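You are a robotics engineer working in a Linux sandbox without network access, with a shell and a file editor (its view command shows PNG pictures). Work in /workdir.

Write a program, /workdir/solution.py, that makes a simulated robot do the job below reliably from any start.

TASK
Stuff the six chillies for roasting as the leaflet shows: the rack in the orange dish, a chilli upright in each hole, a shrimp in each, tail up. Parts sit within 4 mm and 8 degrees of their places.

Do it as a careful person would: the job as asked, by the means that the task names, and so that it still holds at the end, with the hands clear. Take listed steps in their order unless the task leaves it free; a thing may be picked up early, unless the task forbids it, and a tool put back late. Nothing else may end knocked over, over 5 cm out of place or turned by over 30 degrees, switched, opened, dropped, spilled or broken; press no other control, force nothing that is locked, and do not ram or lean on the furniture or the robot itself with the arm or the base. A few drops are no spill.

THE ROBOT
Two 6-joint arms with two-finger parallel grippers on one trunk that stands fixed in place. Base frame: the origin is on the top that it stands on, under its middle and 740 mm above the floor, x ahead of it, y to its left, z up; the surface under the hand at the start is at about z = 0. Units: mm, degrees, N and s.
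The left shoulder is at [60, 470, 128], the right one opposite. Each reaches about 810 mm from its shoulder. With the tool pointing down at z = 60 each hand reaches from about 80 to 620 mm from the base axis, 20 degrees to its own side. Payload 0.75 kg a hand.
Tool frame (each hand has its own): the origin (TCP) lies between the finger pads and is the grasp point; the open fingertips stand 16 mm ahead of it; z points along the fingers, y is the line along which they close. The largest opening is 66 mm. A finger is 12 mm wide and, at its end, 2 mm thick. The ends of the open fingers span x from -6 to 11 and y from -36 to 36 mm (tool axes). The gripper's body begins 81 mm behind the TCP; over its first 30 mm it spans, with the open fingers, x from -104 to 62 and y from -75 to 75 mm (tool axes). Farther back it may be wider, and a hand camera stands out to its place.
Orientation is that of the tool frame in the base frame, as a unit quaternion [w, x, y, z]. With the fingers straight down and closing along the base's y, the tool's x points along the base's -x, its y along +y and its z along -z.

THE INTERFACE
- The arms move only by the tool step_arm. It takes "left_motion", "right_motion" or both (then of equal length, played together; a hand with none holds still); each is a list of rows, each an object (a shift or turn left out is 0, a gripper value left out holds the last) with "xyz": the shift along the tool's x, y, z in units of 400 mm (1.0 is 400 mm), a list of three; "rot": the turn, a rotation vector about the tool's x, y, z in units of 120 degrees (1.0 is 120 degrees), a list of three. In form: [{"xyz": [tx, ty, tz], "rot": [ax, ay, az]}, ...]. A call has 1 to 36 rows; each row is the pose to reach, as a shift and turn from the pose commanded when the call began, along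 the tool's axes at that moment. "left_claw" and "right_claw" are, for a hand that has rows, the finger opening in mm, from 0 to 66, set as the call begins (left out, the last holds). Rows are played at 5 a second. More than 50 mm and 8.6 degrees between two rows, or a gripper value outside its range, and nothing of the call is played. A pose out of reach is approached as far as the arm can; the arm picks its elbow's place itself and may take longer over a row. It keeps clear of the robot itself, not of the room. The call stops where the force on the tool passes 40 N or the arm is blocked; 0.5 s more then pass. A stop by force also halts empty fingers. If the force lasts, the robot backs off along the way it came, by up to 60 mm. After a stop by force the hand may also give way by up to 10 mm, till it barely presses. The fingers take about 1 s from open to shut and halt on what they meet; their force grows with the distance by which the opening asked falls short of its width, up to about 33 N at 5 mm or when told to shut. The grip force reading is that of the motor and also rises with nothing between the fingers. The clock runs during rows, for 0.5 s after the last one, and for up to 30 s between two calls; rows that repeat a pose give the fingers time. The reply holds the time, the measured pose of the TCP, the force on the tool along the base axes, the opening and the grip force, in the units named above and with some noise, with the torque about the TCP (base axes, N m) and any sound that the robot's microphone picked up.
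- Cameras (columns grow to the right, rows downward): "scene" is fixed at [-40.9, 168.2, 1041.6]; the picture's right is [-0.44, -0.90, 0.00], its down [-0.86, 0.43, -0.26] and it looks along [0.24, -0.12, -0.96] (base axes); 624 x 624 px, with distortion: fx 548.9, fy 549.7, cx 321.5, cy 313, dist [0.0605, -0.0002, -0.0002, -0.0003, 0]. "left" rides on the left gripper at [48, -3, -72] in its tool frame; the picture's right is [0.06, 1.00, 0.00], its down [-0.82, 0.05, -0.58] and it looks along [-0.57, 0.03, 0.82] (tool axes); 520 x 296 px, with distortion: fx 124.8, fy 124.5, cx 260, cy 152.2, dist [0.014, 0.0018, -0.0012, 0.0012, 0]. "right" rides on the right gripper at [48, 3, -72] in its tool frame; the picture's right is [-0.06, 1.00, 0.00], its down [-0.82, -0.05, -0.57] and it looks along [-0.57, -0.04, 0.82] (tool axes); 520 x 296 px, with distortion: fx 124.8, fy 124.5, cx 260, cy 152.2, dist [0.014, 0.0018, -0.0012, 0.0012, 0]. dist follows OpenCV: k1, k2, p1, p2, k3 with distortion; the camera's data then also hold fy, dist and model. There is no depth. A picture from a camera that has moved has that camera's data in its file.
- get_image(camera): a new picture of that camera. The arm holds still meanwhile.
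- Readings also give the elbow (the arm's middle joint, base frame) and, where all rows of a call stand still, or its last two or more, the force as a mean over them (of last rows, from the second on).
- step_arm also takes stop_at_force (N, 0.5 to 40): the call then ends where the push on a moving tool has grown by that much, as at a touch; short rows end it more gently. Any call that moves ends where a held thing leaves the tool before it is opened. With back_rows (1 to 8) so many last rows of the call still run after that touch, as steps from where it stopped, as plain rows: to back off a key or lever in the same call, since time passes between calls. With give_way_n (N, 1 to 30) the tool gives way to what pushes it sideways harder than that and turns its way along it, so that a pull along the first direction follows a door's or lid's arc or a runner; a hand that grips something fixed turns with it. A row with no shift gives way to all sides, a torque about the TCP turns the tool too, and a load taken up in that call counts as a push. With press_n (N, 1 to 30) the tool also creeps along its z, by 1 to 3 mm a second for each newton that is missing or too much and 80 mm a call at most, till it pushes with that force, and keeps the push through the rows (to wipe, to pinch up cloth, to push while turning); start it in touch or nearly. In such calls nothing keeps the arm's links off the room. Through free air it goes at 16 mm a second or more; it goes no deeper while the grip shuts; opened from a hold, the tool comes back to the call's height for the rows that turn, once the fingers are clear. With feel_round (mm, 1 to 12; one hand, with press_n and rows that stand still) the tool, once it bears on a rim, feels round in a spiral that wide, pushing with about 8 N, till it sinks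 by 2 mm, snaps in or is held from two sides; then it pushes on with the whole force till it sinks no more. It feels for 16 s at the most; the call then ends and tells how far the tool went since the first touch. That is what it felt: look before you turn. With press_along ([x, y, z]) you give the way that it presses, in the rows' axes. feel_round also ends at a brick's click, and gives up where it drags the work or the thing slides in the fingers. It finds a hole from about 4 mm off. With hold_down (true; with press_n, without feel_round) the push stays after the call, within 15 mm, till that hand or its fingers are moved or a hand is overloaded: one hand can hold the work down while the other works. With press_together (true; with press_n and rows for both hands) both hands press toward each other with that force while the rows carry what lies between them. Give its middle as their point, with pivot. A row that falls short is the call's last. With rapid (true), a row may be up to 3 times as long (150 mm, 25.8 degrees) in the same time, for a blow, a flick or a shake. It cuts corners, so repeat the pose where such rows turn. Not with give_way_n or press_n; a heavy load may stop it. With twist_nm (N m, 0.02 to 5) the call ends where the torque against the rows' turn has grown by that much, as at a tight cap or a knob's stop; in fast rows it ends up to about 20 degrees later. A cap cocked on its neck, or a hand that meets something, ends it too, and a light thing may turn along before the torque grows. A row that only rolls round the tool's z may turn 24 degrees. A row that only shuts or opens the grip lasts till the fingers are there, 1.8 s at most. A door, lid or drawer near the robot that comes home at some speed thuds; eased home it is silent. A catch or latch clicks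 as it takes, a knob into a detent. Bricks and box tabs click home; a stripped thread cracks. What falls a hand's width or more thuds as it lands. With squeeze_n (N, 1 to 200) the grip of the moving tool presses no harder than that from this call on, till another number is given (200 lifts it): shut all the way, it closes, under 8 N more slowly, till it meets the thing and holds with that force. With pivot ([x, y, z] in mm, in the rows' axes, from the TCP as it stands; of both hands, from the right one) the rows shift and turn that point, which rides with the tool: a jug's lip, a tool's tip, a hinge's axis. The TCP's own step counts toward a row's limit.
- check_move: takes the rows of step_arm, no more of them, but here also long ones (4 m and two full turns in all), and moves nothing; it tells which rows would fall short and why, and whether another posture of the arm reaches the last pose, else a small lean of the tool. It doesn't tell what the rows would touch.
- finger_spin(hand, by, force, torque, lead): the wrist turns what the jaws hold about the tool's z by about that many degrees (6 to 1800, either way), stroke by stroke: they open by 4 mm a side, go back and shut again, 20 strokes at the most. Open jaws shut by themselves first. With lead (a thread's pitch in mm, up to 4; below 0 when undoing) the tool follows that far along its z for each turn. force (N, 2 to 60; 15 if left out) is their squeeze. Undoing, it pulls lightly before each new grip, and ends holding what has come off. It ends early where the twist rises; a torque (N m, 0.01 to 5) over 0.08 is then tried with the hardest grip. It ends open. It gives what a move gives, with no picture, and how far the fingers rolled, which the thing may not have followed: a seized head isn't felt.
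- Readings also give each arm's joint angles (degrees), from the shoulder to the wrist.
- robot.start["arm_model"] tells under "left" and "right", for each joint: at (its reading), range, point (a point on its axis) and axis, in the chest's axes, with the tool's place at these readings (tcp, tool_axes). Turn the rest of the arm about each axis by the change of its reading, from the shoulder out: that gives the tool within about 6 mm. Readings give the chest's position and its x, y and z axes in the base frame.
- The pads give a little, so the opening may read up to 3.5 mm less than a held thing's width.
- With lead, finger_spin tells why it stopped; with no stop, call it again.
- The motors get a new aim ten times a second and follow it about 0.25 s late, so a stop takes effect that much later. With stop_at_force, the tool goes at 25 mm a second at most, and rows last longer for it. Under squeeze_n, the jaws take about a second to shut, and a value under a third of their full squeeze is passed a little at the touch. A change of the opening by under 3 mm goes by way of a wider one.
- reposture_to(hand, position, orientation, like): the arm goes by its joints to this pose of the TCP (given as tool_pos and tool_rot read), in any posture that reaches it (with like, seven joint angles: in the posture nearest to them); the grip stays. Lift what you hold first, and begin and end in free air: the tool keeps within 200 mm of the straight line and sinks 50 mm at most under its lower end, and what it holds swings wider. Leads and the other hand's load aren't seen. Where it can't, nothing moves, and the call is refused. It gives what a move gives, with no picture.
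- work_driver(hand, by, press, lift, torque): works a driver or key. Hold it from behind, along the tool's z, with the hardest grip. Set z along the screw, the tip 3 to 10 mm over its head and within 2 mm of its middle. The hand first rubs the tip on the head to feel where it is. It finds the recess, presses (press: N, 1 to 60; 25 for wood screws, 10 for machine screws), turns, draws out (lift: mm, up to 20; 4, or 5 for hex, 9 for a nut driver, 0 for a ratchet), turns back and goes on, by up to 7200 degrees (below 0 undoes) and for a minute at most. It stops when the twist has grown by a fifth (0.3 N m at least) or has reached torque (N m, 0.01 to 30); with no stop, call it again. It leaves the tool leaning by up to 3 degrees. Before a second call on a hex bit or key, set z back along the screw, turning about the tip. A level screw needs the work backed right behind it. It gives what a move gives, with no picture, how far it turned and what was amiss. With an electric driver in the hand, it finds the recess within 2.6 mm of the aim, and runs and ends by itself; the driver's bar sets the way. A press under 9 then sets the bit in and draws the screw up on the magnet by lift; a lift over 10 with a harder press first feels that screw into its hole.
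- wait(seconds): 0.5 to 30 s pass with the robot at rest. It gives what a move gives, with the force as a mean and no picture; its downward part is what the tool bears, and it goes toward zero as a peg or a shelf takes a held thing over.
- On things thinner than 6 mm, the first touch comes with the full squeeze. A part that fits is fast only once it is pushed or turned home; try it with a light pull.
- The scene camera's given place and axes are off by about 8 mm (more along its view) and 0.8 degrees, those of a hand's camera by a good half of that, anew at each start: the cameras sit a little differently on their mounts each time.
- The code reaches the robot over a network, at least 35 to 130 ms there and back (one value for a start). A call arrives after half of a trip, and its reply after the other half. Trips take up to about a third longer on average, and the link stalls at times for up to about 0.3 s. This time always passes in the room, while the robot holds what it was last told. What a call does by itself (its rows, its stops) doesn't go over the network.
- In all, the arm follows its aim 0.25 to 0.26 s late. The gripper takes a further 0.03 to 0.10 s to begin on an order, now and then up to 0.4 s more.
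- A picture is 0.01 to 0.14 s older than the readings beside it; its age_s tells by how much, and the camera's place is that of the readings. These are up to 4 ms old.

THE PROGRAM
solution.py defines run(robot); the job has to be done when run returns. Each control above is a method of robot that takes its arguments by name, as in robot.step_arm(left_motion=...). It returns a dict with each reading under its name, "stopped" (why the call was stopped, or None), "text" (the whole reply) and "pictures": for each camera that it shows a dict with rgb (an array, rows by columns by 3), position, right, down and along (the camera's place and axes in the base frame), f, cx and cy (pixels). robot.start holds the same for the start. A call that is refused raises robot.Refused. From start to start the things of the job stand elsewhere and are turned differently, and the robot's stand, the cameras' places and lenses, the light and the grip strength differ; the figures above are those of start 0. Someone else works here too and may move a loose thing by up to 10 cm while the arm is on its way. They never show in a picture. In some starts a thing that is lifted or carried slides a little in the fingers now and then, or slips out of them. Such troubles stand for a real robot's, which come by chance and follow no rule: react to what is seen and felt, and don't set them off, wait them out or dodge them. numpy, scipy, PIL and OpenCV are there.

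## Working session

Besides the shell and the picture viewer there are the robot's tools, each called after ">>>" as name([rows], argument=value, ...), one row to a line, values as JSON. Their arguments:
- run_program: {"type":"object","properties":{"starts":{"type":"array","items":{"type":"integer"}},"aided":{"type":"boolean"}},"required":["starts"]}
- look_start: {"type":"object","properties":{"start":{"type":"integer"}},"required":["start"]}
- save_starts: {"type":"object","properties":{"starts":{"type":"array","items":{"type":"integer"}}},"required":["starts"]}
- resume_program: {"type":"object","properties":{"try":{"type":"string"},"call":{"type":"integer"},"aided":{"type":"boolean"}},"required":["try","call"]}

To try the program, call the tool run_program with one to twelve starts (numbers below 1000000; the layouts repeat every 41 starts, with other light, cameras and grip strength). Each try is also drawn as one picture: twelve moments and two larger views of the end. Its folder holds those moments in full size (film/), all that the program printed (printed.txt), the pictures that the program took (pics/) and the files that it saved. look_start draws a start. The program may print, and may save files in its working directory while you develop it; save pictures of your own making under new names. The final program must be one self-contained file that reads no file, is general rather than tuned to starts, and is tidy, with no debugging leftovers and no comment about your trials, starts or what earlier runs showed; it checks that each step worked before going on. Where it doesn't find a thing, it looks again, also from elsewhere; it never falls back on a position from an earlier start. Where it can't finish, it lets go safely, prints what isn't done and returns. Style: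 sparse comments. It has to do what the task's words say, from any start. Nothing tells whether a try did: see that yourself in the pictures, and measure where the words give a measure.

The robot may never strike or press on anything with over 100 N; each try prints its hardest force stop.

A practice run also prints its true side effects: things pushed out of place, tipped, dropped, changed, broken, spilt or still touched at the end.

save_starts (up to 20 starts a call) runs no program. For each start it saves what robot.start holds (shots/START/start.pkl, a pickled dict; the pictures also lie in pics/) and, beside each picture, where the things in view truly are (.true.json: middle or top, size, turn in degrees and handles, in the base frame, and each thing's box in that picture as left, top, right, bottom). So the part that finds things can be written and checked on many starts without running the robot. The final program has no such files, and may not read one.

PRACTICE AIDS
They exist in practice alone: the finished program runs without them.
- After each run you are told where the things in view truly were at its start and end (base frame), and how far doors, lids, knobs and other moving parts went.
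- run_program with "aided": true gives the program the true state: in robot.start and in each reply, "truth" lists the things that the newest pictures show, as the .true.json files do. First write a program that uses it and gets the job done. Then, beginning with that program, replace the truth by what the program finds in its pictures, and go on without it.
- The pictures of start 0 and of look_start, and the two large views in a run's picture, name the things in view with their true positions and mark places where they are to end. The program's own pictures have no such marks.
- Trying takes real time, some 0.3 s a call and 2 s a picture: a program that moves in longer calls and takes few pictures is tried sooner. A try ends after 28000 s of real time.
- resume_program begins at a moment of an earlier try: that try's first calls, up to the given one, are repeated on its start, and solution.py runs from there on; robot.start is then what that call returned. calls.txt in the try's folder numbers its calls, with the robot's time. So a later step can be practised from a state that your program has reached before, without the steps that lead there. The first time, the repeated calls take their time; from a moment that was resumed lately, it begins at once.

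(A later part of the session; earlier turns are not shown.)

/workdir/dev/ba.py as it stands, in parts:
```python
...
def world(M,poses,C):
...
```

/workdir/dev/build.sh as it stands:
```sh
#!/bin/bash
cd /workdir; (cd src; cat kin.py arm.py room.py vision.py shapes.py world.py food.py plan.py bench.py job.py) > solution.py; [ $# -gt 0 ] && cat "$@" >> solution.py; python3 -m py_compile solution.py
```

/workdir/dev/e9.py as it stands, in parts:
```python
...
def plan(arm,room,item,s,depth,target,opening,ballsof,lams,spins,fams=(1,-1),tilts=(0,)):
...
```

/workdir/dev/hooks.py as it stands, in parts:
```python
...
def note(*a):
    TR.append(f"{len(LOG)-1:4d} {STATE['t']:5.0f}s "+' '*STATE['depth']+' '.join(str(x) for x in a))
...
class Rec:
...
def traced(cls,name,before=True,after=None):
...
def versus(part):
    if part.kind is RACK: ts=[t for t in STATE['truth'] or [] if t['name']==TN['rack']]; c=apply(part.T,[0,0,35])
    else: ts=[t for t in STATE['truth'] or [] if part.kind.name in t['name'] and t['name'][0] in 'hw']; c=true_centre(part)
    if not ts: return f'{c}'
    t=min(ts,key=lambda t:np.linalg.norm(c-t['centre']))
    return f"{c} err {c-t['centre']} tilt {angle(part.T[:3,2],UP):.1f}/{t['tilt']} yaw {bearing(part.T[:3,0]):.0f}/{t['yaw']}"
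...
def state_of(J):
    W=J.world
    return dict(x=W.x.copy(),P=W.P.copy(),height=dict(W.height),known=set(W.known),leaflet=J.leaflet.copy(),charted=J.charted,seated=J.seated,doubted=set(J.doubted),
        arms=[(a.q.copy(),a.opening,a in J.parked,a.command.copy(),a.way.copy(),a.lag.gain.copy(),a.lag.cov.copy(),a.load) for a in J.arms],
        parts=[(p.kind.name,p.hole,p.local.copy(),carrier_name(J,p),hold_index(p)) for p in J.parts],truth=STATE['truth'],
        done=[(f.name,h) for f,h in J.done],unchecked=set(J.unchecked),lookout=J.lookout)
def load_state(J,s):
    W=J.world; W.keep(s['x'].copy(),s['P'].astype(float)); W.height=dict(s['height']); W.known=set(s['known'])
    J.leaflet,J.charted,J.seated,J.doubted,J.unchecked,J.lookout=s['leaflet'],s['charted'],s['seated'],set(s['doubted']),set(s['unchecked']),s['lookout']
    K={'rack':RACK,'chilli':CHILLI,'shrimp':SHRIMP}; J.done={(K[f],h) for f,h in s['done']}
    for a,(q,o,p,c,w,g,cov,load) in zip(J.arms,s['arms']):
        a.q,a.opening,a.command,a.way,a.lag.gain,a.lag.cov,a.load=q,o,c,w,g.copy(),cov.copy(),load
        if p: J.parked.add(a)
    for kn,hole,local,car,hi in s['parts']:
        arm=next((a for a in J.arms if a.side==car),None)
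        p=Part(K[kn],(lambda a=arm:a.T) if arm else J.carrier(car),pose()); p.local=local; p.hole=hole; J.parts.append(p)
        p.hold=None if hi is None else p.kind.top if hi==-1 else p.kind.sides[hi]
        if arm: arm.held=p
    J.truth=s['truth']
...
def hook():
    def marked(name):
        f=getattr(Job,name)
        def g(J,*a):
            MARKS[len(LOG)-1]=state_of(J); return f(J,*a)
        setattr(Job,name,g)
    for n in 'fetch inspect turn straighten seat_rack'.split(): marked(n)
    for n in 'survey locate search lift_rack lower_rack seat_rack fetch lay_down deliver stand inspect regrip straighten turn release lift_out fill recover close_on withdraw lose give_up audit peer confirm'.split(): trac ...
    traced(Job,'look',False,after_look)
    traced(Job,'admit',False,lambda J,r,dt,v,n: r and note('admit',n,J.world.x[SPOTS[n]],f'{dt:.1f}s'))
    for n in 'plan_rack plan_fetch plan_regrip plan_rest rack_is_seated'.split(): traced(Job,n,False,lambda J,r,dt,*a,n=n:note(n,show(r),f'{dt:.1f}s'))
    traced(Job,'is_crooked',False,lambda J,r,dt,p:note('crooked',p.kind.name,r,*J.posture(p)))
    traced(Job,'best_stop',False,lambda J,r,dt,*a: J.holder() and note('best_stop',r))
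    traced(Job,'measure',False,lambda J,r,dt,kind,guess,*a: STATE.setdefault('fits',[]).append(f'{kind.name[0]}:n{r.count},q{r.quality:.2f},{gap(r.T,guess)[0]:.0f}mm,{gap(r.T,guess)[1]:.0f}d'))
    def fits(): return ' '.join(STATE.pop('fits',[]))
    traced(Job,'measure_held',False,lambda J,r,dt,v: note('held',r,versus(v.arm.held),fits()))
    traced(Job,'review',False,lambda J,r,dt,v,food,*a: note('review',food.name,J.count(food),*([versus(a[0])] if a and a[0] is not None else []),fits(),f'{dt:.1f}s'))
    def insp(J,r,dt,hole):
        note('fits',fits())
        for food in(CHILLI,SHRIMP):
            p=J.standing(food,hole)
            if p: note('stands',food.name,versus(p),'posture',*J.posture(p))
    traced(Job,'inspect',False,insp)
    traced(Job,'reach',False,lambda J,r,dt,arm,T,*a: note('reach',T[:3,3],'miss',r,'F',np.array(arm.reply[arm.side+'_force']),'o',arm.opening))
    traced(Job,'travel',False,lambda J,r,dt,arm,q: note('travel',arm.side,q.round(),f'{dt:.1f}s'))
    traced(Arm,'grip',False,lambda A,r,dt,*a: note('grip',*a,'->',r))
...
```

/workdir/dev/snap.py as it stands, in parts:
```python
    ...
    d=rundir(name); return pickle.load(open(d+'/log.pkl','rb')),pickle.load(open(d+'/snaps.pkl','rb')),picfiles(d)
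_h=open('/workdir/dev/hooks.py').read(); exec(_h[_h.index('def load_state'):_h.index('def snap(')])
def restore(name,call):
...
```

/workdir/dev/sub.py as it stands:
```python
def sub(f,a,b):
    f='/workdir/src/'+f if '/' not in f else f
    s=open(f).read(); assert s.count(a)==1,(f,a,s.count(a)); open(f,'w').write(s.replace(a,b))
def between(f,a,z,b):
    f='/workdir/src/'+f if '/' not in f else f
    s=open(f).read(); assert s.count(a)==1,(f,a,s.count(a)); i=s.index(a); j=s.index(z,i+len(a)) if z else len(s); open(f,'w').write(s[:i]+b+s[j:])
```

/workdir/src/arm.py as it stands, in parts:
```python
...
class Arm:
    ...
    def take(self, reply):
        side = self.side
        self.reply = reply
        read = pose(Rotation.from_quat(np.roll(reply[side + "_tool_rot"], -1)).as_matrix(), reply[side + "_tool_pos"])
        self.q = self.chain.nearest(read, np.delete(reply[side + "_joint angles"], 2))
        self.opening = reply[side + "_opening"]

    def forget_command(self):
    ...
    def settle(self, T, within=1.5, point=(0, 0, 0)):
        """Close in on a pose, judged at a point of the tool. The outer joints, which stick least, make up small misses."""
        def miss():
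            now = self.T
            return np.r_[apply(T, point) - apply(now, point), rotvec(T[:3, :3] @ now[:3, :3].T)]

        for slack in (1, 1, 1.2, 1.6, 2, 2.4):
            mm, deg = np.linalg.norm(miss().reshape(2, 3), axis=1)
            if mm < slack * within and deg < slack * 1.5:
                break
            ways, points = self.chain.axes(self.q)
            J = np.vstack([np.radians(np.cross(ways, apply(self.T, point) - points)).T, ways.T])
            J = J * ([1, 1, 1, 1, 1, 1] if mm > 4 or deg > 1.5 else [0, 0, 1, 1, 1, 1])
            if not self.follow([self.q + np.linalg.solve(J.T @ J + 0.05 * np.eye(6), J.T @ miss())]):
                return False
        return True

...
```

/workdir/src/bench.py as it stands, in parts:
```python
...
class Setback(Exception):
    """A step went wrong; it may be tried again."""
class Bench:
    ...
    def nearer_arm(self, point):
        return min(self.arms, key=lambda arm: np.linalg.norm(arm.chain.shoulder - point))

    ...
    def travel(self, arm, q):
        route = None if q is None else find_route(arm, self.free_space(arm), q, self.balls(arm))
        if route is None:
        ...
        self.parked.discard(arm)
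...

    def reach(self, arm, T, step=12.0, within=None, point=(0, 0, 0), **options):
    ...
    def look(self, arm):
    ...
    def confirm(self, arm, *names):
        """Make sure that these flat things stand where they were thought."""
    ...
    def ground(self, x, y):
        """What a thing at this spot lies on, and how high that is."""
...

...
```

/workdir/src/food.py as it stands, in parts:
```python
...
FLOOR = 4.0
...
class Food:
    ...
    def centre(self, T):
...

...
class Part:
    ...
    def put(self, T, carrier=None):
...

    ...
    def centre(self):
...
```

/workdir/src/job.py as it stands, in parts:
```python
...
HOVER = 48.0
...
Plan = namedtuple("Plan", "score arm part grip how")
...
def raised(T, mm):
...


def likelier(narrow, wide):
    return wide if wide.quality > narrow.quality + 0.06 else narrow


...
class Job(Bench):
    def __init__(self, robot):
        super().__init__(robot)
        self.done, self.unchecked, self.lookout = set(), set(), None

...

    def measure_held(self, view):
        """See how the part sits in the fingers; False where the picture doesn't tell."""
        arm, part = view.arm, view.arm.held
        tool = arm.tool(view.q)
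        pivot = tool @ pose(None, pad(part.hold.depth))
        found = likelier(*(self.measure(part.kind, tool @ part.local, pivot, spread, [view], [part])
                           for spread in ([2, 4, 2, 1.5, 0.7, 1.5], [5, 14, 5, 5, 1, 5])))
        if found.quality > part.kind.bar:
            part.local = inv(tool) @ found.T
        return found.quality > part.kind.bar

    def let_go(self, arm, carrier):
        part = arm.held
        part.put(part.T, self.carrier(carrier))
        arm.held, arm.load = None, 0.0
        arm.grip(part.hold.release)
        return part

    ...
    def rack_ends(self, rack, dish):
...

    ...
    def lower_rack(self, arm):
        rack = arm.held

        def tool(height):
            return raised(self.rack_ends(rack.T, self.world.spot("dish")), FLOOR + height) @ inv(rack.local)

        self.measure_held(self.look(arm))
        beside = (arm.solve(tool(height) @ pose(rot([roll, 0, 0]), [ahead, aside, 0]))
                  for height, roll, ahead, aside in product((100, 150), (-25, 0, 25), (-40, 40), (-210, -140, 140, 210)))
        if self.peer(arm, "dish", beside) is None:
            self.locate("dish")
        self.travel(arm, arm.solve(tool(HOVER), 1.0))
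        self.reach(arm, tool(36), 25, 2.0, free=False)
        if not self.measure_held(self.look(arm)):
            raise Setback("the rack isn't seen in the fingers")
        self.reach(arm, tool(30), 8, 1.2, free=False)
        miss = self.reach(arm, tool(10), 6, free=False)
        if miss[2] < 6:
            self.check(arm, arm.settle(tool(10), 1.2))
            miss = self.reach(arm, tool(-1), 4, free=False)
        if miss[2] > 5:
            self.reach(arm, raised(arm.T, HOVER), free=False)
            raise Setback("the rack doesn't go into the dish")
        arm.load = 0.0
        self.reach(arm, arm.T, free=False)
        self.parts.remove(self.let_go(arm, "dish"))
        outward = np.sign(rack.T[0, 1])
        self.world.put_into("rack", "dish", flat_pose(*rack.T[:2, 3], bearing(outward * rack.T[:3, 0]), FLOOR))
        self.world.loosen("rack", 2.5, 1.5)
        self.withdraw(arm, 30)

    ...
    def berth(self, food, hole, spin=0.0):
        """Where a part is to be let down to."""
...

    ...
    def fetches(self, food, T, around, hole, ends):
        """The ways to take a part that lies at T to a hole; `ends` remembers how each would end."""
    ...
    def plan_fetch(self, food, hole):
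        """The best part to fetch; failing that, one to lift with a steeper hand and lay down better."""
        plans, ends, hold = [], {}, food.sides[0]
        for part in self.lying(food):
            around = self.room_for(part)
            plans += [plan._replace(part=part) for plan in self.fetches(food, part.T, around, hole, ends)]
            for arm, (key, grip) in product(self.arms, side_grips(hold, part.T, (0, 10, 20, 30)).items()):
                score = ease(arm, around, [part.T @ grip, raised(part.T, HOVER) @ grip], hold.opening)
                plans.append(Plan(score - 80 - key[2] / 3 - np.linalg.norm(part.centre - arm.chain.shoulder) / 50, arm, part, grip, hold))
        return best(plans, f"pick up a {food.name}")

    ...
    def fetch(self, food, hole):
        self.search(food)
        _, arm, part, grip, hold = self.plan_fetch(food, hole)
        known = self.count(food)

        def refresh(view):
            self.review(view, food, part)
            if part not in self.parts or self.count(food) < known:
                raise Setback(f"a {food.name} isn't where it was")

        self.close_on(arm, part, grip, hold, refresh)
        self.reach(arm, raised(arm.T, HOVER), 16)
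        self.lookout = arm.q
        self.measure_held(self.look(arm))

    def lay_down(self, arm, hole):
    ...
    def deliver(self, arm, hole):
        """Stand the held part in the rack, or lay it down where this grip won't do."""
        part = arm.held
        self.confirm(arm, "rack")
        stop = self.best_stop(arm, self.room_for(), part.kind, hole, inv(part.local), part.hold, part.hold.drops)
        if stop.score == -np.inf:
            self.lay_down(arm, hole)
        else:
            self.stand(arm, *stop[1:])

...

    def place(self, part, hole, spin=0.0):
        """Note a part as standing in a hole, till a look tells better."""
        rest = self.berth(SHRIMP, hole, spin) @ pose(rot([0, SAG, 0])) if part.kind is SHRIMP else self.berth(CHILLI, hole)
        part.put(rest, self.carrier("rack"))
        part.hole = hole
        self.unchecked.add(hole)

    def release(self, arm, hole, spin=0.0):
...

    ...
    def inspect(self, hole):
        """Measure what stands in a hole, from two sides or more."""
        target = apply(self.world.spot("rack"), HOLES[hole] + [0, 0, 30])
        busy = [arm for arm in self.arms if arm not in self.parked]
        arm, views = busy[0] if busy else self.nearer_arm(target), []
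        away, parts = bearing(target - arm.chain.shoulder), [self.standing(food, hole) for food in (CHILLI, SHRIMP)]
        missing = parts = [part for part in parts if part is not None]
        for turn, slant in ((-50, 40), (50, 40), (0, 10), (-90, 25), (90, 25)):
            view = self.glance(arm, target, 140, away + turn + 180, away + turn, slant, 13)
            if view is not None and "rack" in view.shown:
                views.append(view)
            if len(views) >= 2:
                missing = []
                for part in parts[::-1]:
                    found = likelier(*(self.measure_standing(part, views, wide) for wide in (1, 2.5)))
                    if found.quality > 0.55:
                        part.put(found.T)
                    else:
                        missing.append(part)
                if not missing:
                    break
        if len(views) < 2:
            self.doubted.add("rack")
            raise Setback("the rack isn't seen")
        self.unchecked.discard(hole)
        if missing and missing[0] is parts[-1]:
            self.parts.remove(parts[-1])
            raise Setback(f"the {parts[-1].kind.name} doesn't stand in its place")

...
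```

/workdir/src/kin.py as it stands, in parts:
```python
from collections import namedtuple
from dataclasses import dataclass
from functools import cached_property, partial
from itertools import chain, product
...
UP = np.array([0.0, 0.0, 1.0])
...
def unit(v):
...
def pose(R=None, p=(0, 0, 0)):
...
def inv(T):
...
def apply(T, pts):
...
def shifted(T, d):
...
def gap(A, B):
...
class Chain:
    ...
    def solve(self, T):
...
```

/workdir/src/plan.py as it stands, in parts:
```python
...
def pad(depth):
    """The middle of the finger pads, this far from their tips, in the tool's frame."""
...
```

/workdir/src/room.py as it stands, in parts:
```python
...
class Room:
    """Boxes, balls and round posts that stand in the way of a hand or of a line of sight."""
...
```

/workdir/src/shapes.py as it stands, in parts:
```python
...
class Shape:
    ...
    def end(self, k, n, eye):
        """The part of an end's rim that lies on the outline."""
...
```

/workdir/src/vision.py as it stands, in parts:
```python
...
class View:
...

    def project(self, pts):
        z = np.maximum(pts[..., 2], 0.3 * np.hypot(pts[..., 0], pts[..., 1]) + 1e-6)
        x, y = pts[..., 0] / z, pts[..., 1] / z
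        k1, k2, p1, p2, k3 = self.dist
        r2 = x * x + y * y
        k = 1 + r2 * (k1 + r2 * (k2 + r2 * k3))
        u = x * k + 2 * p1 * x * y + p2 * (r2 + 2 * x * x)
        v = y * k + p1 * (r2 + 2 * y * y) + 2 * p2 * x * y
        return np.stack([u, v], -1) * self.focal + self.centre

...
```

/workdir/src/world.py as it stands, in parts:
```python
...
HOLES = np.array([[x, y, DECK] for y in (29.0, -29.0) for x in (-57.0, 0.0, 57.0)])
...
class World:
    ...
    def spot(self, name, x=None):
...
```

View /tmp/p.png

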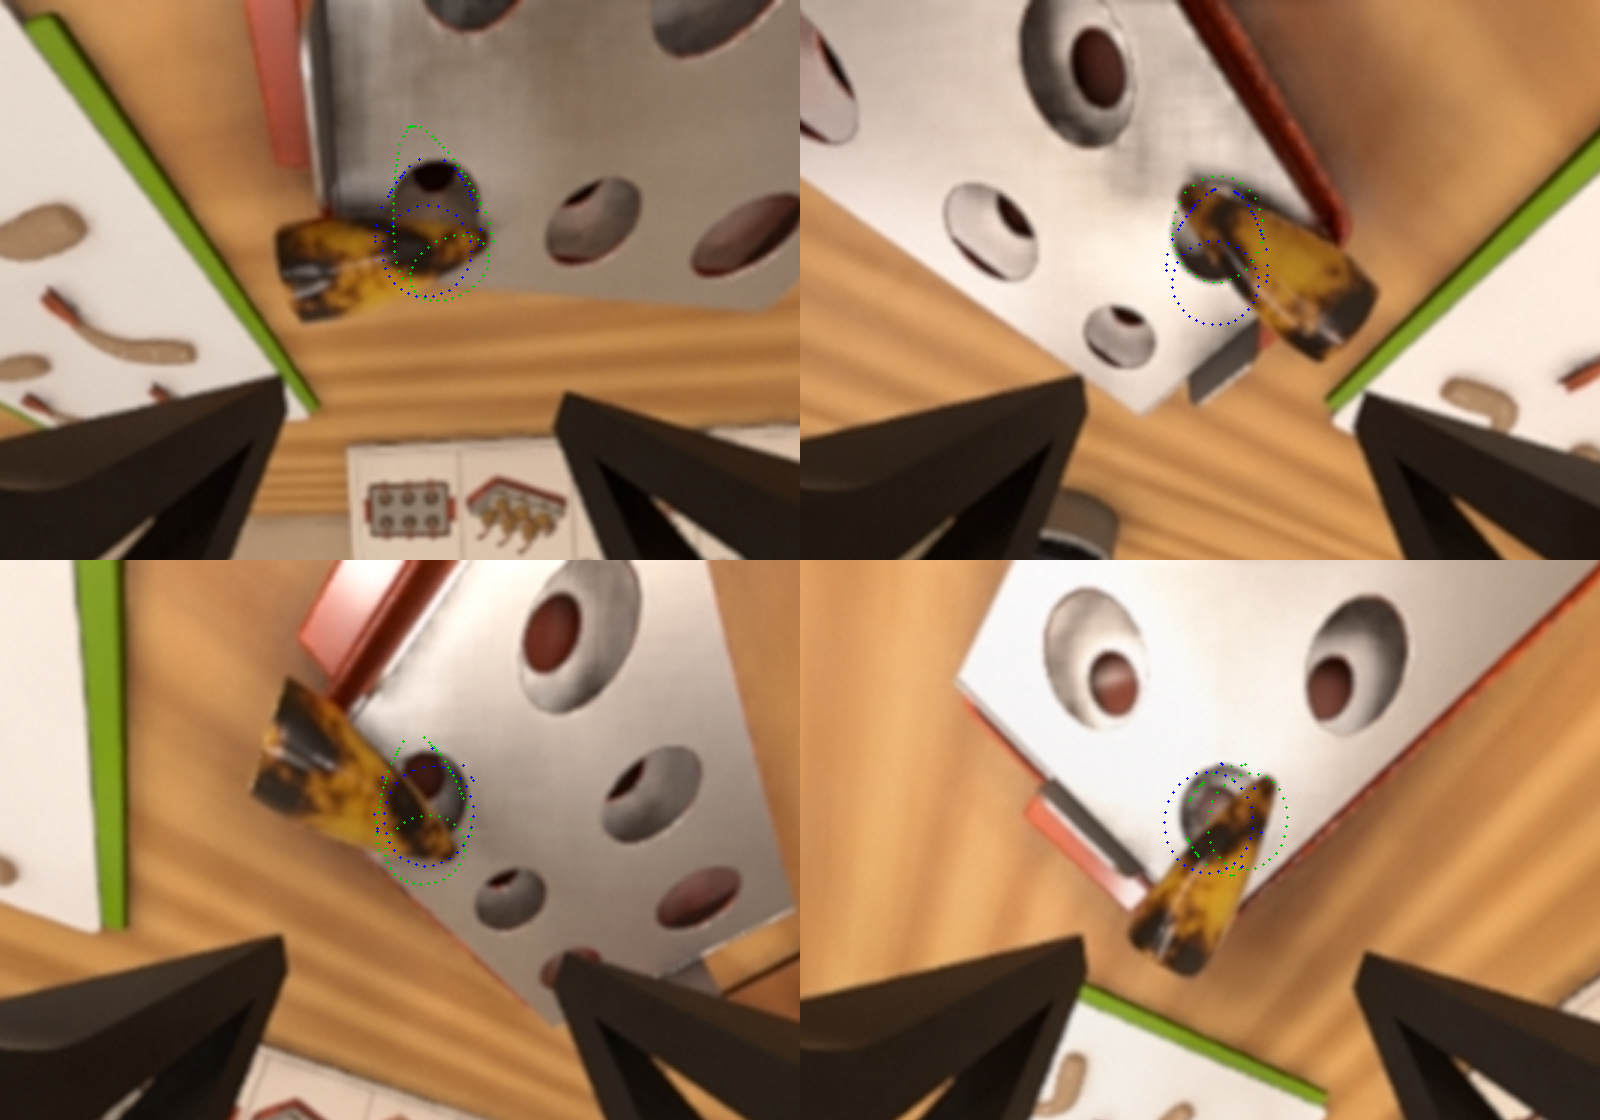

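```bash
cd /workdir; python3 - <<'E'
exec(open('dev/sub.py').read())
sub('kin.py',"from collections import namedtuple\n","from collections import namedtuple\nfrom copy import copy\n")
sub('vision.py',"    def project(self, pts):",'''    def from_hand(self):
        """The same picture, with the tool's frame for the world's."""
        view = copy(self)
        view.C = self.arm.mount
        return view

    def project(self, pts):''')
sub('arm.py',"""            if mm < slack * within and deg < slack * 1.5:
                break
""","""            if mm < slack * within and deg < slack * 1.5 or mm > 2.5 and self.force @ unit(miss()[:3]) < -12:
                break
""")
sub('arm.py','''        self.opening = reply[side + "_opening"]
''','''        self.opening, self.force = reply[side + "_opening"], np.array(reply[side + "_force"])
''')
between('job.py',"    def measure_held","    def let_go",'''    def measure_held(self, *views):
        """See how the part sits in the fingers; False while in doubt. One picture alone isn't believed on a long slide."""
        part = views[0].arm.held
        sights, pivot = [(view.from_hand(), Room().hides) for view in views], pose(None, pad(part.hold.depth))
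        narrow, wide = (fit(part.kind.outline, part.local, pivot, spread, sights) for spread in ([2, 3, 2, 1.2, 0.6, 1.2], [2, 14, 2, 6, 0.6, 6]))
        found = likelier(narrow, wide)
        if found.quality < 0.85 - 0.11 * len(views) or len(views) == 1 and found is wide and gap(narrow.T, wide.T)[0] > 3:
            return False
        part.local = found.T
        return True

    def study_held(self, arm, poses):
        """Look at the held part from these poses of the tool, till it is plain how it sits."""
        views = []
        for T in poses:
            if T is not None:
                q = arm.solve(T, 1.0)
                if q is None:
                    continue
                self.travel(arm, q)
            views.append(self.look(arm))
            if self.measure_held(*views):
                return True
        return False

''')
sub('job.py',"wide.quality > narrow.quality + 0.06","wide.quality > narrow.quality + 0.08")
between('job.py',"        self.travel(arm, arm.solve(tool(HOVER), 1.0))\n        self.reach(arm, tool(36)","        arm.load = 0.0",'''        self.travel(arm, arm.solve(tool(HOVER), 1.0))
        for _ in range(4):
            if not self.study_held(arm, [None, tool(HOVER + 20), tool(HOVER + 40)]):
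                raise Setback("the rack isn't seen in the fingers")
            self.reach(arm, tool(32), 15, 1.0, free=False)
            self.reach(arm, tool(7), 5, free=False)
            self.study_held(arm, [None, None])
            slope = rack.T[:3, 2] * [1, 1, 0]
            if np.linalg.norm(slope) < 0.05 and rack.T[2, 3] < FLOOR + 14:
                break
            aim += 20 * slope
            self.reach(arm, raised(arm.T, 30), free=False)
        else:
            raise Setback("the rack doesn't go into the dish")
        self.reach(arm, tool(7), 4, 1.2, free=False)
        self.reach(arm, tool(-2), 4, free=False)
''')
sub('job.py','''        rack = arm.held

        def tool(height):
            return raised(self.rack_ends(rack.T, self.world.spot("dish")), FLOOR + height) @ inv(rack.local)
''','''        """Set the rack into the dish. An end that catches on the rim tilts it, and the aim is shifted away from that end."""
        rack, aim = arm.held, FLOOR * UP

        def tool(height):
            return shifted(self.rack_ends(rack.T, self.world.spot("dish")), aim + height * UP) @ inv(rack.local)
''')
sub('job.py',"        self.lookout = arm.q\n","")
sub('job.py',"self.done, self.unchecked, self.lookout = set(), set(), None","self.done, self.unchecked = set(), set()")
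between('job.py',"        if stop.score == -np.inf:\n            self.lay_down","    def place(",'''        if stop.score == -np.inf or not self.stand(arm, *stop[1:]):
            self.lay_down(arm, hole)

    def stand(self, arm, hole, spin, drop):
        """Let the held part down into its place, unless it has slid. False if it can't be seen how it sits."""
        part, before = arm.held, arm.held.local

        def tool(height):
            return raised(self.berth(part.kind, hole, spin), height) @ inv(part.local)

        if not self.study_held(arm, [tool(HOVER + rise) for rise in (6, 36, 66)]) and part.hold is not part.kind.top:
            return False
        if gap(arm.T, tool(HOVER + 6))[0] > 12:
            self.travel(arm, arm.solve(tool(HOVER + 6), 1.0))
            self.look(arm)
        if "rack" not in self.doubted and gap(before, part.local)[0] < 5:
            for height, step, within in ((HOVER, 12, 1.5), (drop + 14, 8, 1.2), (drop, 5, 1.2)):
                self.reach(arm, tool(height), step, within, part.local[:3, 3])
            self.release(arm, hole, spin)
        return True

''')
sub('job.py',"""            plans += [plan._replace(part=part) for plan in self.fetches(food, part.T, around, hole, ends)]
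""","""            urge = 200 * (self.ground(*part.centre[:2])[0] == "rack")
            plans += [plan._replace(score=plan.score + urge, part=part) for plan in self.fetches(food, part.T, around, hole, ends)]
""")
sub('job.py',"plans.append(Plan(score - 80 - key[2] / 3","plans.append(Plan(score + urge - 80 - key[2] / 3")
sub('job.py',"""        target = apply(self.world.spot("rack"), HOLES[hole] + [0, 0, 30])
        busy = [arm for arm in self.arms if arm not in self.parked]
        arm, views = busy[0] if busy else self.nearer_arm(target), []
""","""        busy = [arm for arm in self.arms if arm not in self.parked]
        arm, views = busy[0] if busy else self.nearer_arm(self.world.spot("rack")[:3, 3]), []
        self.confirm(arm, "rack")
        target = apply(self.world.spot("rack"), HOLES[hole] + [0, 0, 30])
""")
sub('bench.py',"""                    part.put(found.T)
                else:
                    self.parts.remove(part)""","""                    part.put(found.T)
                elif part is wanted or found.quality < food.bar - 0.15:
                    self.parts.remove(part)""")
h='/workdir/dev/hooks.py'
sub(h,",lookout=J.lookout)",")")
sub(h,"J.unchecked,J.lookout=s['leaflet'],s['charted'],s['seated'],set(s['doubted']),set(s['unchecked']),s['lookout']","J.unchecked=s['leaflet'],s['charted'],s['seated'],set(s['doubted']),set(s['unchecked'])")
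sub(h,"lambda J,r,dt,v: note('held',r,versus(v.arm.held),fits())","lambda J,r,dt,*v: note('held',r,versus(v[0].arm.held),fits())")
sub(h,"""    traced(Job,'measure',False,lambda J,r,dt,kind,guess,*a: STATE.setdefault('fits',[]).append(f'{kind.name[0]}:n{r.count},q{r.quality:.2f},{gap(r.T,guess)[0]:.0f}mm,{gap(r.T,guess)[1]:.0f}d'))
""","""    global fit
    real_fit=fit
    def fit(outline,guess,*a,**k):
        r=real_fit(outline,guess,*a,**k); STATE.setdefault('fits',[]).append(f'n{r.count},q{r.quality:.2f},{gap(r.T,guess)[0]:.0f}mm,{gap(r.T,guess)[1]:.0f}d'); return r
""")
E
dev/build.sh dev/hooks.py; grep -n "def lower_rack" -A36 src/job.py | head -50
```

```text
126:    def lower_rack(self, arm):
127-        """Set the rack into the dish. An end that catches on the rim tilts it, and the aim is shifted away from that end."""
128-        rack, aim = arm.held, FLOOR * UP
129-
130-        def tool(height):
131-            return shifted(self.rack_ends(rack.T, self.world.spot("dish")), aim + height * UP) @ inv(rack.local)
132-
133-        self.measure_held(self.look(arm))
134-        beside = (arm.solve(tool(height) @ pose(rot([roll, 0, 0]), [ahead, aside, 0]))
135-                  for height, roll, ahead, aside in product((100, 150), (-25, 0, 25), (-40, 40), (-210, -140, 140, 210)))
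136-        if self.peer(arm, "dish", beside) is None:
137-            self.locate("dish")
138-        self.travel(arm, arm.solve(tool(HOVER), 1.0))
139-        for _ in range(4):
140-            if not self.study_held(arm, [None, tool(HOVER + 20), tool(HOVER + 40)]):
141-                raise Setback("the rack isn't seen in the fingers")
142-            self.reach(arm, tool(32), 15, 1.0, free=False)
143-            self.reach(arm, tool(7), 5, free=False)
144-            self.study_held(arm, [None, None])
145-            slope = rack.T[:3, 2] * [1, 1, 0]
146-            if np.linalg.norm(slope) < 0.05 and rack.T[2, 3] < FLOOR + 14:
147-                break
148-            aim += 20 * slope
149-            self.reach(arm, raised(arm.T, 30), free=False)
150-        else:
151-            raise Setback("the rack doesn't go into the dish")
152-        self.reach(arm, tool(7), 4, 1.2, free=False)
153-        self.reach(arm, tool(-2), 4, free=False)
154-        arm.load = 0.0
155-        self.reach(arm, arm.T, free=False)
156-        self.parts.remove(self.let_go(arm, "dish"))
157-        outward = np.sign(rack.T[0, 1])
158-        self.world.put_into("rack", "dish", flat_pose(*rack.T[:2, 3], bearing(outward * rack.T[:3, 0]), FLOOR))
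159-        self.world.loosen("rack", 2.5, 1.5)
160-        self.withdraw(arm, 30)
161-
162-    def rack_is_seated(self, arm):
```

>>> run_program(starts=[2,3,5,17,47,49,51,52], aided=true)

```text
start 2: the program ran to its end; ended at 1090 s after 586 calls; force stops 0; side effects: none; picture: runs/021_start2/film.png
truly, at the start (base frame, mm): roasting dish middle [250.0, 39.0, 13.0], turned -91.0 degrees; chilli rack middle [418.0, 41.0, 35.0], turned -99.0 degrees; hollow chilli middle [261.0, 420.0, 21.0], turned -168.0 degrees; whole shrimp middle [180.0, -265.0, 16.0], turned -160.0 degrees; hollow chilli middle [221.0, 311.0, 21.0], turned 178.0 degrees; whole shrimp middle [205.0, -379.0, 16.0], turned -174.0 degrees; hollow chilli middle [330.0, 394.0, 21.0], turned 175.0 degrees; whole shrimp middle [252.0, -250.0, 16.0], turned -177.0 degrees; hollow chilli middle [290.0, 286.0, 21.0], turned -171.0 degrees; whole shrimp middle [277.0, -363.0, 16.0], turned -163.0 degrees; hollow chilli middle [400.0, 369.0, 21.0], turned -169.0 degrees; whole shrimp middle [325.0, -234.0, 16.0], turned -161.0 degrees; hollow chilli middle [359.0, 260.0, 21.0], turned -180.0 degrees; whole shrimp middle [349.0, -347.0, 16.0], turned -172.0 degrees; chilli board middle [310.0, 340.0, 4.0], turned -110.0 degrees; shrimp board middle [265.0, -306.0, 4.0], turned -78.0 degrees
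truly, at the end (base frame, mm): roasting dish middle [250.0, 39.0, 13.0], turned -91.0 degrees; chilli rack middle [252.0, 41.0, 39.0], turned -91.0 degrees; hollow chilli middle [280.0, -16.0, 40.0], turned -46.0 degrees; whole shrimp middle [304.0, -10.0, 65.0], turned 3.0 degrees; hollow chilli middle [282.0, 40.0, 40.0], turned -36.0 degrees; whole shrimp middle [207.0, -379.0, 16.0], turned -173.0 degrees; hollow chilli middle [282.0, 98.0, 40.0], turned 169.0 degrees; whole shrimp middle [243.0, 90.0, 70.0], turned -44.0 degrees; hollow chilli middle [224.0, 99.0, 40.0], turned -30.0 degrees; whole shrimp middle [303.0, 35.0, 68.0], turned -3.0 degrees; hollow chilli middle [220.0, -16.0, 40.0], turned -120.0 degrees; whole shrimp middle [326.0, -234.0, 16.0], turned -160.0 degrees; hollow chilli middle [222.0, 42.0, 40.0], turned -50.0 degrees; whole shrimp middle [305.0, 100.0, 65.0], turned -2.0 degrees; chilli board middle [310.0, 340.0, 4.0], turned -110.0 degrees; shrimp board middle [266.0, -306.0, 4.0], turned -77.0 degrees
Setback: the right arm has no clear way.
Setback: the right arm has no clear way.
Setback: the right arm has no clear way.
Setback: the right arm has no clear way.
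Setback: the right arm has no clear way.
calls 587 t 1089.7

start 3: the program ran to its end; ended at 124 s after 62 calls; force stops 0; side effects: none; picture: runs/021_start3/film.png
truly, at the start (base frame, mm): roasting dish middle [273.0, 72.0, 13.0], turned -105.0 degrees; chilli rack middle [442.0, 82.0, 35.0], turned -89.0 degrees; hollow chilli middle [184.0, 462.0, 21.0], turned -152.0 degrees; whole shrimp middle [268.0, -183.0, 16.0], turned -170.0 degrees; hollow chilli middle [174.0, 347.0, 21.0], turned -166.0 degrees; whole shrimp middle [271.0, -298.0, 16.0], turned 176.0 degrees; hollow chilli middle [258.0, 455.0, 21.0], turned -169.0 degrees; whole shrimp middle [342.0, -181.0, 16.0], turned 173.0 degrees; hollow chilli middle [247.0, 340.0, 21.0], turned -155.0 degrees; whole shrimp middle [345.0, -297.0, 16.0], turned -173.0 degrees; hollow chilli middle [332.0, 449.0, 21.0], turned -153.0 degrees; whole shrimp middle [416.0, -179.0, 16.0], turned -171.0 degrees; hollow chilli middle [321.0, 333.0, 21.0], turned -164.0 degrees; whole shrimp middle [419.0, -295.0, 16.0], turned 178.0 degrees; chilli board middle [253.0, 398.0, 4.0], turned -95.0 degrees; shrimp board middle [343.0, -239.0, 4.0], turned -88.0 degrees
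truly, at the end (base frame, mm): roasting dish middle [273.0, 72.0, 13.0], turned -105.0 degrees; chilli rack middle [268.0, 71.0, 39.0], turned -105.0 degrees; hollow chilli middle [184.0, 462.0, 21.0], turned -152.0 degrees; whole shrimp middle [268.0, -183.0, 16.0], turned -170.0 degrees; hollow chilli middle [174.0, 347.0, 21.0], turned -166.0 degrees; whole shrimp middle [271.0, -298.0, 16.0], turned 176.0 degrees; hollow chilli middle [258.0, 455.0, 21.0], turned -169.0 degrees; whole shrimp middle [342.0, -181.0, 16.0], turned 173.0 degrees; hollow chilli middle [247.0, 340.0, 21.0], turned -155.0 degrees; whole shrimp middle [345.0, -297.0, 16.0], turned -173.0 degrees; hollow chilli middle [332.0, 449.0, 21.0], turned -153.0 degrees; whole shrimp middle [416.0, -179.0, 16.0], turned -171.0 degrees; hollow chilli middle [321.0, 333.0, 21.0], turned -164.0 degrees; whole shrimp middle [419.0, -295.0, 16.0], turned 178.0 degrees; shrimp board middle [343.0, -239.0, 4.0], turned -88.0 degrees; chilli leaflet middle [620.0, 110.0, 133.0], turned -92.0 degrees
Setback: the rack left the fingers.
ception, another exception occurred:

Traceback (most recent call last):
  File "solution.py", line 2121, in run
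    try: real_run(Rec(robot))
         ~~~~~~~~^^^^^^^^^^^^
  File "solution.py", line 1996, in run
    Job(robot).work()
    ~~~~~~~~~~~~~~~^^
  File "solution.py", line 1985, in work
    if not self.persist(self.seat_rack):
           ~~~~~~~~~~~~^^^^^^^^^^^^^^^^
  File "solution.py", line 1972, in persist
    self.recover()
    ~~~~~~~~~~~~^^
  File "solution.py", line 2039, in g
    try: r=f(self,*a,**k)
           ~^^^^^^^^^^^^^
  File "solution.py", line 1963, in recover
    self.withdraw(arm, 0 if arm.held else 35)
    ~~~~~~~~~~~~~^^^^^^^^^^^^^^^^^^^^^^^^^^^^
  File "solution.py", line 2039, in g
    try: r=f(self,*a,**k)
           ~^^^^^^^^^^^^^
  File "solution.py", line 1611, in withdraw
    return self.check(arm, arm.follow(first + second))
           ~~~~~~~~~~^^^^^^^^^^^^^^^^^^^^^^^^^^^^^^^^^
  File "solution.py", line 1297, in check
    raise Setback(f"the {arm.side} arm was stopped: {arm.reply['stopped']}")
<run_path>.Setback: the left arm was stopped: stopped in row 2 (left hand): the held thing left the tool; the commanded pose is now the measured one

calls 63 t 123.8

start 5: the program ran to its end; ended at 1453 s after 751 calls; force stops 0; side effects: none; picture: runs/021_start5/film.png
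truly, at the start (base frame, mm): roasting dish middle [216.0, 123.0, 13.0], turned -112.0 degrees; chilli rack middle [423.0, 94.0, 35.0], turned -102.0 degrees; hollow chilli middle [256.0, 458.0, 21.0], turned -144.0 degrees; whole shrimp middle [184.0, -112.0, 16.0], turned 176.0 degrees; hollow chilli middle [263.0, 342.0, 21.0], turned -158.0 degrees; whole shrimp middle [160.0, -225.0, 16.0], turned 162.0 degrees; hollow chilli middle [330.0, 463.0, 21.0], turned -161.0 degrees; whole shrimp middle [256.0, -127.0, 16.0], turned 159.0 degrees; hollow chilli middle [337.0, 347.0, 21.0], turned -147.0 degrees; whole shrimp middle [233.0, -241.0, 16.0], turned 173.0 degrees; hollow chilli middle [404.0, 467.0, 21.0], turned -145.0 degrees; whole shrimp middle [329.0, -142.0, 16.0], turned 175.0 degrees; hollow chilli middle [411.0, 352.0, 21.0], turned -156.0 degrees; whole shrimp middle [305.0, -256.0, 16.0], turned 164.0 degrees; shrimp board middle [244.0, -184.0, 4.0], turned -102.0 degrees; chilli board middle [333.0, 405.0, 4.0], turned -86.0 degrees
truly, at the end (base frame, mm): roasting dish middle [216.0, 123.0, 13.0], turned -112.0 degrees; chilli rack middle [216.0, 122.0, 39.0], turned -113.0 degrees; hollow chilli middle [222.0, 57.0, 40.0], turned -149.0 degrees; whole shrimp middle [190.0, 191.0, 66.0], turned 159.0 degrees; hollow chilli middle [210.0, 185.0, 40.0], turned -33.0 degrees; whole shrimp middle [147.0, 92.0, 64.0], turned 156.0 degrees; hollow chilli middle [188.0, 133.0, 40.0], turned -31.0 degrees; whole shrimp middle [168.0, 142.0, 69.0], turned 157.0 degrees; hollow chilli middle [244.0, 110.0, 40.0], turned -43.0 degrees; whole shrimp middle [263.0, 99.0, 67.0], turned -26.0 degrees; hollow chilli middle [167.0, 81.0, 40.0],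 turned -50.0 degrees; whole shrimp middle [243.0, 49.0, 68.0], turned -23.0 degrees; hollow chilli middle [265.0, 162.0, 40.0], turned -116.0 degrees; whole shrimp middle [286.0, 154.0, 66.0], turned -25.0 degrees; shrimp board middle [237.0, -181.0, 4.0], turned -102.0 degrees; chilli board middle [333.0, 405.0, 4.0], turned -86.0 degrees
Setback: a chilli isn't where it was.
Setback: the left arm has no clear way.
Setback: the left arm has no clear way.
Setback: the left arm has no clear way.
Setback: the left arm has no clear way.
Setback: the left arm has no clear way.
calls 752 t 1453.3

start 17: the program ran to its end; ended at 1690 s after 877 calls; force stops 0; side effects: none; picture: runs/021_start17/film.png
truly, at the start (base frame, mm): roasting dish middle [216.0, 76.0, 13.0], turned -86.0 degrees; chilli rack middle [385.0, 44.0, 35.0], turned -95.0 degrees; hollow chilli middle [258.0, 421.0, 21.0], turned -147.0 degrees; whole shrimp middle [121.0, -171.0, 16.0], turned -178.0 degrees; hollow chilli middle [258.0, 305.0, 21.0], turned -161.0 degrees; whole shrimp middle [110.0, -287.0, 16.0], turned 168.0 degrees; hollow chilli middle [332.0, 421.0, 21.0], turned -164.0 degrees; whole shrimp middle [195.0, -179.0, 16.0], turned 165.0 degrees; hollow chilli middle [332.0, 305.0, 21.0], turned -150.0 degrees; whole shrimp middle [183.0, -294.0, 16.0], turned 179.0 degrees; hollow chilli middle [406.0, 422.0, 21.0], turned -148.0 degrees; whole shrimp middle [268.0, -186.0, 16.0], turned -179.0 degrees; hollow chilli middle [406.0, 306.0, 21.0], turned -159.0 degrees; whole shrimp middle [257.0, -302.0, 16.0], turned 170.0 degrees; chilli leaflet middle [572.0, 67.0, 133.0], turned -91.0 degrees; shrimp board middle [189.0, -237.0, 4.0],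 turned -96.0 degrees
truly, at the end (base frame, mm): roasting dish middle [216.0, 76.0, 13.0], turned -86.0 degrees; chilli rack middle [218.0, 74.0, 39.0], turned -86.0 degrees; hollow chilli middle [253.0, 19.0, 40.0], turned -68.0 degrees; whole shrimp middle [161.0, 128.0, 66.0], turned -177.0 degrees; hollow chilli middle [244.0, 132.0, 40.0], turned -175.0 degrees; whole shrimp middle [171.0, 17.0, 68.0], turned -177.0 degrees; hollow chilli middle [248.0, 76.0, 40.0], turned -64.0 degrees; whole shrimp middle [167.0, 72.0, 65.0], turned -175.0 degrees; hollow chilli middle [192.0, 16.0, 40.0], turned -54.0 degrees; whole shrimp middle [270.0, 78.0, 65.0], turned 0.0 degrees; hollow chilli middle [185.0, 129.0, 40.0], turned -27.0 degrees; whole shrimp middle [274.0, 21.0, 66.0], turned 4.0 degrees; hollow chilli middle [189.0, 72.0, 40.0], turned -34.0 degrees; whole shrimp middle [266.0, 134.0, 66.0], turned 3.0 degrees; chilli board middle [332.0, 363.0, 4.0], turned -90.0 degrees; shrimp board middle [190.0, -235.0, 4.0], turned -95.0 degrees
Setback: the left arm has no clear way.
calls 878 t 1690.1

start 47: the program ran to its end; ended at 773 s after 399 calls; force stops 0; side effects: none; picture: runs/021_start47/film.png
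truly, at the start (base frame, mm): roasting dish middle [266.0, 116.0, 13.0], turned -91.0 degrees; chilli rack middle [429.0, 90.0, 35.0], turned -78.0 degrees; hollow chilli middle [259.0, 504.0, 21.0], turned -159.0 degrees; whole shrimp middle [212.0, -125.0, 16.0], turned 165.0 degrees; hollow chilli middle [235.0, 391.0, 21.0], turned -173.0 degrees; whole shrimp middle [166.0, -231.0, 16.0], turned 151.0 degrees; hollow chilli middle [332.0, 489.0, 21.0], turned -176.0 degrees; whole shrimp middle [280.0, -154.0, 16.0], turned 148.0 degrees; hollow chilli middle [307.0, 375.0, 21.0], turned -162.0 degrees; whole shrimp middle [234.0, -260.0, 16.0], turned 162.0 degrees; hollow chilli middle [404.0, 473.0, 21.0], turned -160.0 degrees; whole shrimp middle [348.0, -183.0, 16.0], turned 164.0 degrees; hollow chilli middle [380.0, 360.0, 21.0], turned -171.0 degrees; whole shrimp middle [302.0, -290.0, 16.0], turned 153.0 degrees; shrimp board middle [257.0, -207.0, 4.0], turned -113.0 degrees; chilli leaflet middle [634.0, 68.0, 133.0], turned -90.0 degrees
truly, at the end (base frame, mm): roasting dish middle [266.0, 116.0, 13.0], turned -91.0 degrees; chilli rack middle [265.0, 113.0, 39.0], turned -91.0 degrees; hollow chilli middle [259.0, 504.0, 21.0], turned -159.0 degrees; whole shrimp middle [212.0, -125.0, 16.0], turned 165.0 degrees; hollow chilli middle [235.0, 391.0, 21.0], turned -173.0 degrees; whole shrimp middle [166.0, -231.0, 16.0], turned 151.0 degrees; hollow chilli middle [332.0, 489.0, 21.0], turned -176.0 degrees; whole shrimp middle [280.0, -154.0, 16.0], turned 148.0 degrees; hollow chilli middle [307.0, 375.0, 21.0], turned -162.0 degrees; whole shrimp middle [234.0, -260.0, 16.0], turned 162.0 degrees; hollow chilli middle [404.0, 473.0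, 21.0], turned -160.0 degrees; whole shrimp middle [348.0, -183.0, 16.0], turned 164.0 degrees; hollow chilli middle [380.0, 360.0, 21.0], turned -171.0 degrees; whole shrimp middle [302.0, -290.0, 16.0], turned 153.0 degrees; shrimp board middle [257.0, -207.0, 4.0], turned -113.0 degrees; chilli board middle [320.0, 432.0, 4.0], turned -102.0 degrees
Setback: the rack left the fingers.
Setback: not found: dish.
Setback: not found: dish.
Setback: not found: dish.
Setback: not found: dish.
calls 400 t 773.0

start 49: the program ran to its end; ended at 446 s after 236 calls; force stops 0; side effects: shell is still touched; picture: runs/021_start49/film.png
truly, at the start (base frame, mm): roasting dish middle [285.0, -78.0, 13.0], turned -79.0 degrees; chilli rack middle [451.0, -63.0, 35.0], turned -88.0 degrees; hollow chilli middle [186.0, 328.0, 21.0], turned -175.0 degrees; whole shrimp middle [263.0, -339.0, 16.0], turned 169.0 degrees; hollow chilli middle [132.0, 225.0, 21.0], turned 171.0 degrees; whole shrimp middle [226.0, -448.0, 16.0], turned 155.0 degrees; hollow chilli middle [252.0, 293.0, 21.0], turned 168.0 degrees; whole shrimp middle [333.0, -362.0, 16.0], turned 152.0 degrees; hollow chilli middle [198.0, 191.0, 21.0], turned -178.0 degrees; whole shrimp middle [296.0, -472.0, 16.0], turned 166.0 degrees; hollow chilli middle [317.0, 259.0, 21.0], turned -176.0 degrees; whole shrimp middle [403.0, -386.0, 16.0], turned 168.0 degrees; hollow chilli middle [263.0, 156.0, 21.0], turned 173.0 degrees; whole shrimp middle [366.0, -496.0, 16.0], turned 157.0 degrees; shrimp board middle [314.0, -417.0, 4.0], turned -109.0 degrees; chilli leaflet middle [625.0, -80.0, 133.0], turned -90.0 degrees
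truly, at the end (base frame, mm): roasting dish middle [285.0, -78.0, 13.0], turned -79.0 degrees; chilli rack middle [286.0, -76.0, 39.0], turned -79.0 degrees; hollow chilli middle [268.0, -138.0, 40.0], turned -56.0 degrees; whole shrimp middle [263.0, -339.0, 16.0], turned 169.0 degrees; hollow chilli middle [133.0, 225.0, 131.0], turned 172.0 degrees; whole shrimp middle [226.0, -448.0, 16.0], turned 155.0 degrees; hollow chilli middle [304.0, -15.0, 40.0], turned -56.0 degrees; whole shrimp middle [333.0, -362.0, 16.0], turned 152.0 degrees; hollow chilli middle [326.0, -126.0, 40.0], turned -27.0 degrees; whole shrimp middle [296.0, -472.0, 16.0], turned 166.0 degrees; hollow chilli middle [256.0, -82.0, 40.0], turned -46.0 degrees; whole shrimp middle [403.0, -386.0, 16.0], turned 168.0 degrees; hollow chilli middle [314.0, -71.0, 40.0], turned -18.0 degrees; whole shrimp middle [366.0, -496.0, 16.0], turned 157.0 degrees; chilli board middle [225.0, 242.0, 4.0], turned -118.0 degrees; shrimp board middle [314.0, -417.0, 4.0], turned -109.0 degrees
Setback: the left arm has no clear way.
Setback: the left arm has no clear way.
Setback: the left arm has no clear way.
Setback: the left arm has no clear way.
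Setback: the left arm has no clear way.
calls 237 t 446.3

start 51: the program ran to its end; ended at 1447 s after 780 calls; force stops 0; side effects: none; picture: runs/021_start51/film.png
truly, at the start (base frame, mm): roasting dish middle [178.0, -76.0, 13.0], turned -98.0 degrees; chilli rack middle [390.0, -95.0, 35.0], turned -94.0 degrees; hollow chilli middle [156.0, 263.0, 21.0], turned -134.0 degrees; whole shrimp middle [212.0, -384.0, 16.0], turned -150.0 degrees; hollow chilli middle [183.0, 150.0, 21.0], turned -148.0 degrees; whole shrimp middle [256.0, -491.0, 16.0], turned -164.0 degrees; hollow chilli middle [227.0, 280.0, 21.0], turned -151.0 degrees; whole shrimp middle [281.0, -356.0, 16.0], turned -167.0 degrees; hollow chilli middle [255.0, 167.0, 21.0], turned -137.0 degrees; whole shrimp middle [324.0, -464.0, 16.0], turned -153.0 degrees; hollow chilli middle [299.0, 298.0, 21.0], turned -135.0 degrees; whole shrimp middle [349.0, -328.0, 16.0], turned -151.0 degrees; hollow chilli middle [327.0, 185.0, 21.0], turned -146.0 degrees; whole shrimp middle [393.0, -436.0, 16.0], turned -162.0 degrees; chilli board middle [241.0, 224.0, 4.0], turned -76.0 degrees; shrimp board middle [303.0, -410.0, 4.0], turned -68.0 degrees
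truly, at the end (base frame, mm): roasting dish middle [178.0, -76.0, 13.0], turned -98.0 degrees; chilli rack middle [177.0, -77.0, 39.0], turned -99.0 degrees; hollow chilli middle [139.0, -128.0, 40.0], turned -141.0 degrees; whole shrimp middle [219.0, -142.0, 67.0], turned -10.0 degrees; hollow chilli middle [207.0, -82.0, 40.0], turned 174.0 degrees; whole shrimp middle [237.0, -28.0, 66.0], turned -5.0 degrees; hollow chilli middle [148.0, -73.0, 40.0], turned -111.0 degrees; whole shrimp middle [227.0, -87.0, 66.0], turned -17.0 degrees; hollow chilli middle [198.0, -139.0, 40.0], turned 172.0 degrees; whole shrimp middle [135.0, -8.0, 66.0], turned 173.0 degrees; hollow chilli middle [157.0, -16.0, 40.0], turned -112.0 degrees; whole shrimp middle [126.0, -69.0, 67.0], turned 170.0 degrees; hollow chilli middle [216.0, -25.0, 40.0], turned 163.0 degrees; whole shrimp middle [117.0, -123.0, 66.0], turned 175.0 degrees; chilli board middle [241.0, 224.0, 4.0], turned -76.0 degrees; shrimp board middle [302.0, -408.0, 4.0], turned -68.0 degrees
Setback: the rack isn't where it was.
Setback: the right arm has no clear way.
Setback: the right arm has no clear way.
Setback: the right arm has no clear way.
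Setback: the right arm has no clear way.
Setback: the right arm has no clear way.
calls 781 t 1447.2

start 52: the program ran to its end; ended at 526 s after 277 calls; force stops 0; side effects: chilli rack is still touched; picture: runs/021_start52/film.png
truly, at the start (base frame, mm): roasting dish middle [247.0, 16.0, 13.0], turned -94.0 degrees; chilli rack middle [411.0, -13.0, 35.0], turned -100.0 degrees; hollow chilli middle [257.0, 344.0, 21.0], turned -138.0 degrees; whole shrimp middle [209.0, -256.0, 16.0], turned -174.0 degrees; hollow chilli middle [275.0, 229.0, 21.0], turned -152.0 degrees; whole shrimp middle [206.0, -372.0, 16.0], turned 172.0 degrees; hollow chilli middle [330.0, 355.0, 21.0], turned -155.0 degrees; whole shrimp middle [283.0, -258.0, 16.0], turned 169.0 degrees; hollow chilli middle [348.0, 241.0, 21.0], turned -141.0 degrees; whole shrimp middle [280.0, -374.0, 16.0], turned -177.0 degrees; hollow chilli middle [403.0, 367.0, 21.0], turned -139.0 degrees; whole shrimp middle [357.0, -260.0, 16.0], turned -175.0 degrees; hollow chilli middle [421.0, 252.0, 21.0], turned -150.0 degrees; whole shrimp middle [354.0, -376.0, 16.0], turned 174.0 degrees; chilli board middle [339.0, 298.0, 4.0], turned -81.0 degrees; shrimp board middle [281.0, -316.0, 4.0], turned -92.0 degrees
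truly, at the end (base frame, mm): roasting dish middle [247.0, 16.0, 13.0], turned -94.0 degrees; chilli rack middle [241.0, -115.0, 176.0], turned 121.0 degrees; hollow chilli middle [257.0, 344.0, 21.0], turned -138.0 degrees; whole shrimp middle [209.0, -256.0, 16.0], turned -174.0 degrees; hollow chilli middle [275.0, 229.0, 21.0], turned -152.0 degrees; whole shrimp middle [206.0, -372.0, 16.0], turned 172.0 degrees; hollow chilli middle [330.0, 355.0, 21.0], turned -155.0 degrees; hollow chilli middle [348.0, 241.0, 21.0], turned -141.0 degrees; whole shrimp middle [280.0, -374.0, 16.0], turned -177.0 degrees; hollow chilli middle [403.0, 367.0, 21.0], turned -139.0 degrees; whole shrimp middle [357.0, -260.0, 16.0], turned -175.0 degrees; hollow chilli middle [421.0, 252.0, 21.0], turned -150.0 degrees; shrimp board middle [281.0, -316.0, 4.0], turned -92.0 degrees; chilli board middle [339.0, 298.0, 4.0], turned -81.0 degrees; chilli leaflet middle [613.0, 41.0, 133.0], turned -90.0 degrees
Setback: not found: dish.
Setback: not found: dish.
Setback: not found: dish.
Setback: not found: dish.
Setback: not found: dish.
calls 278 t 525.8
```

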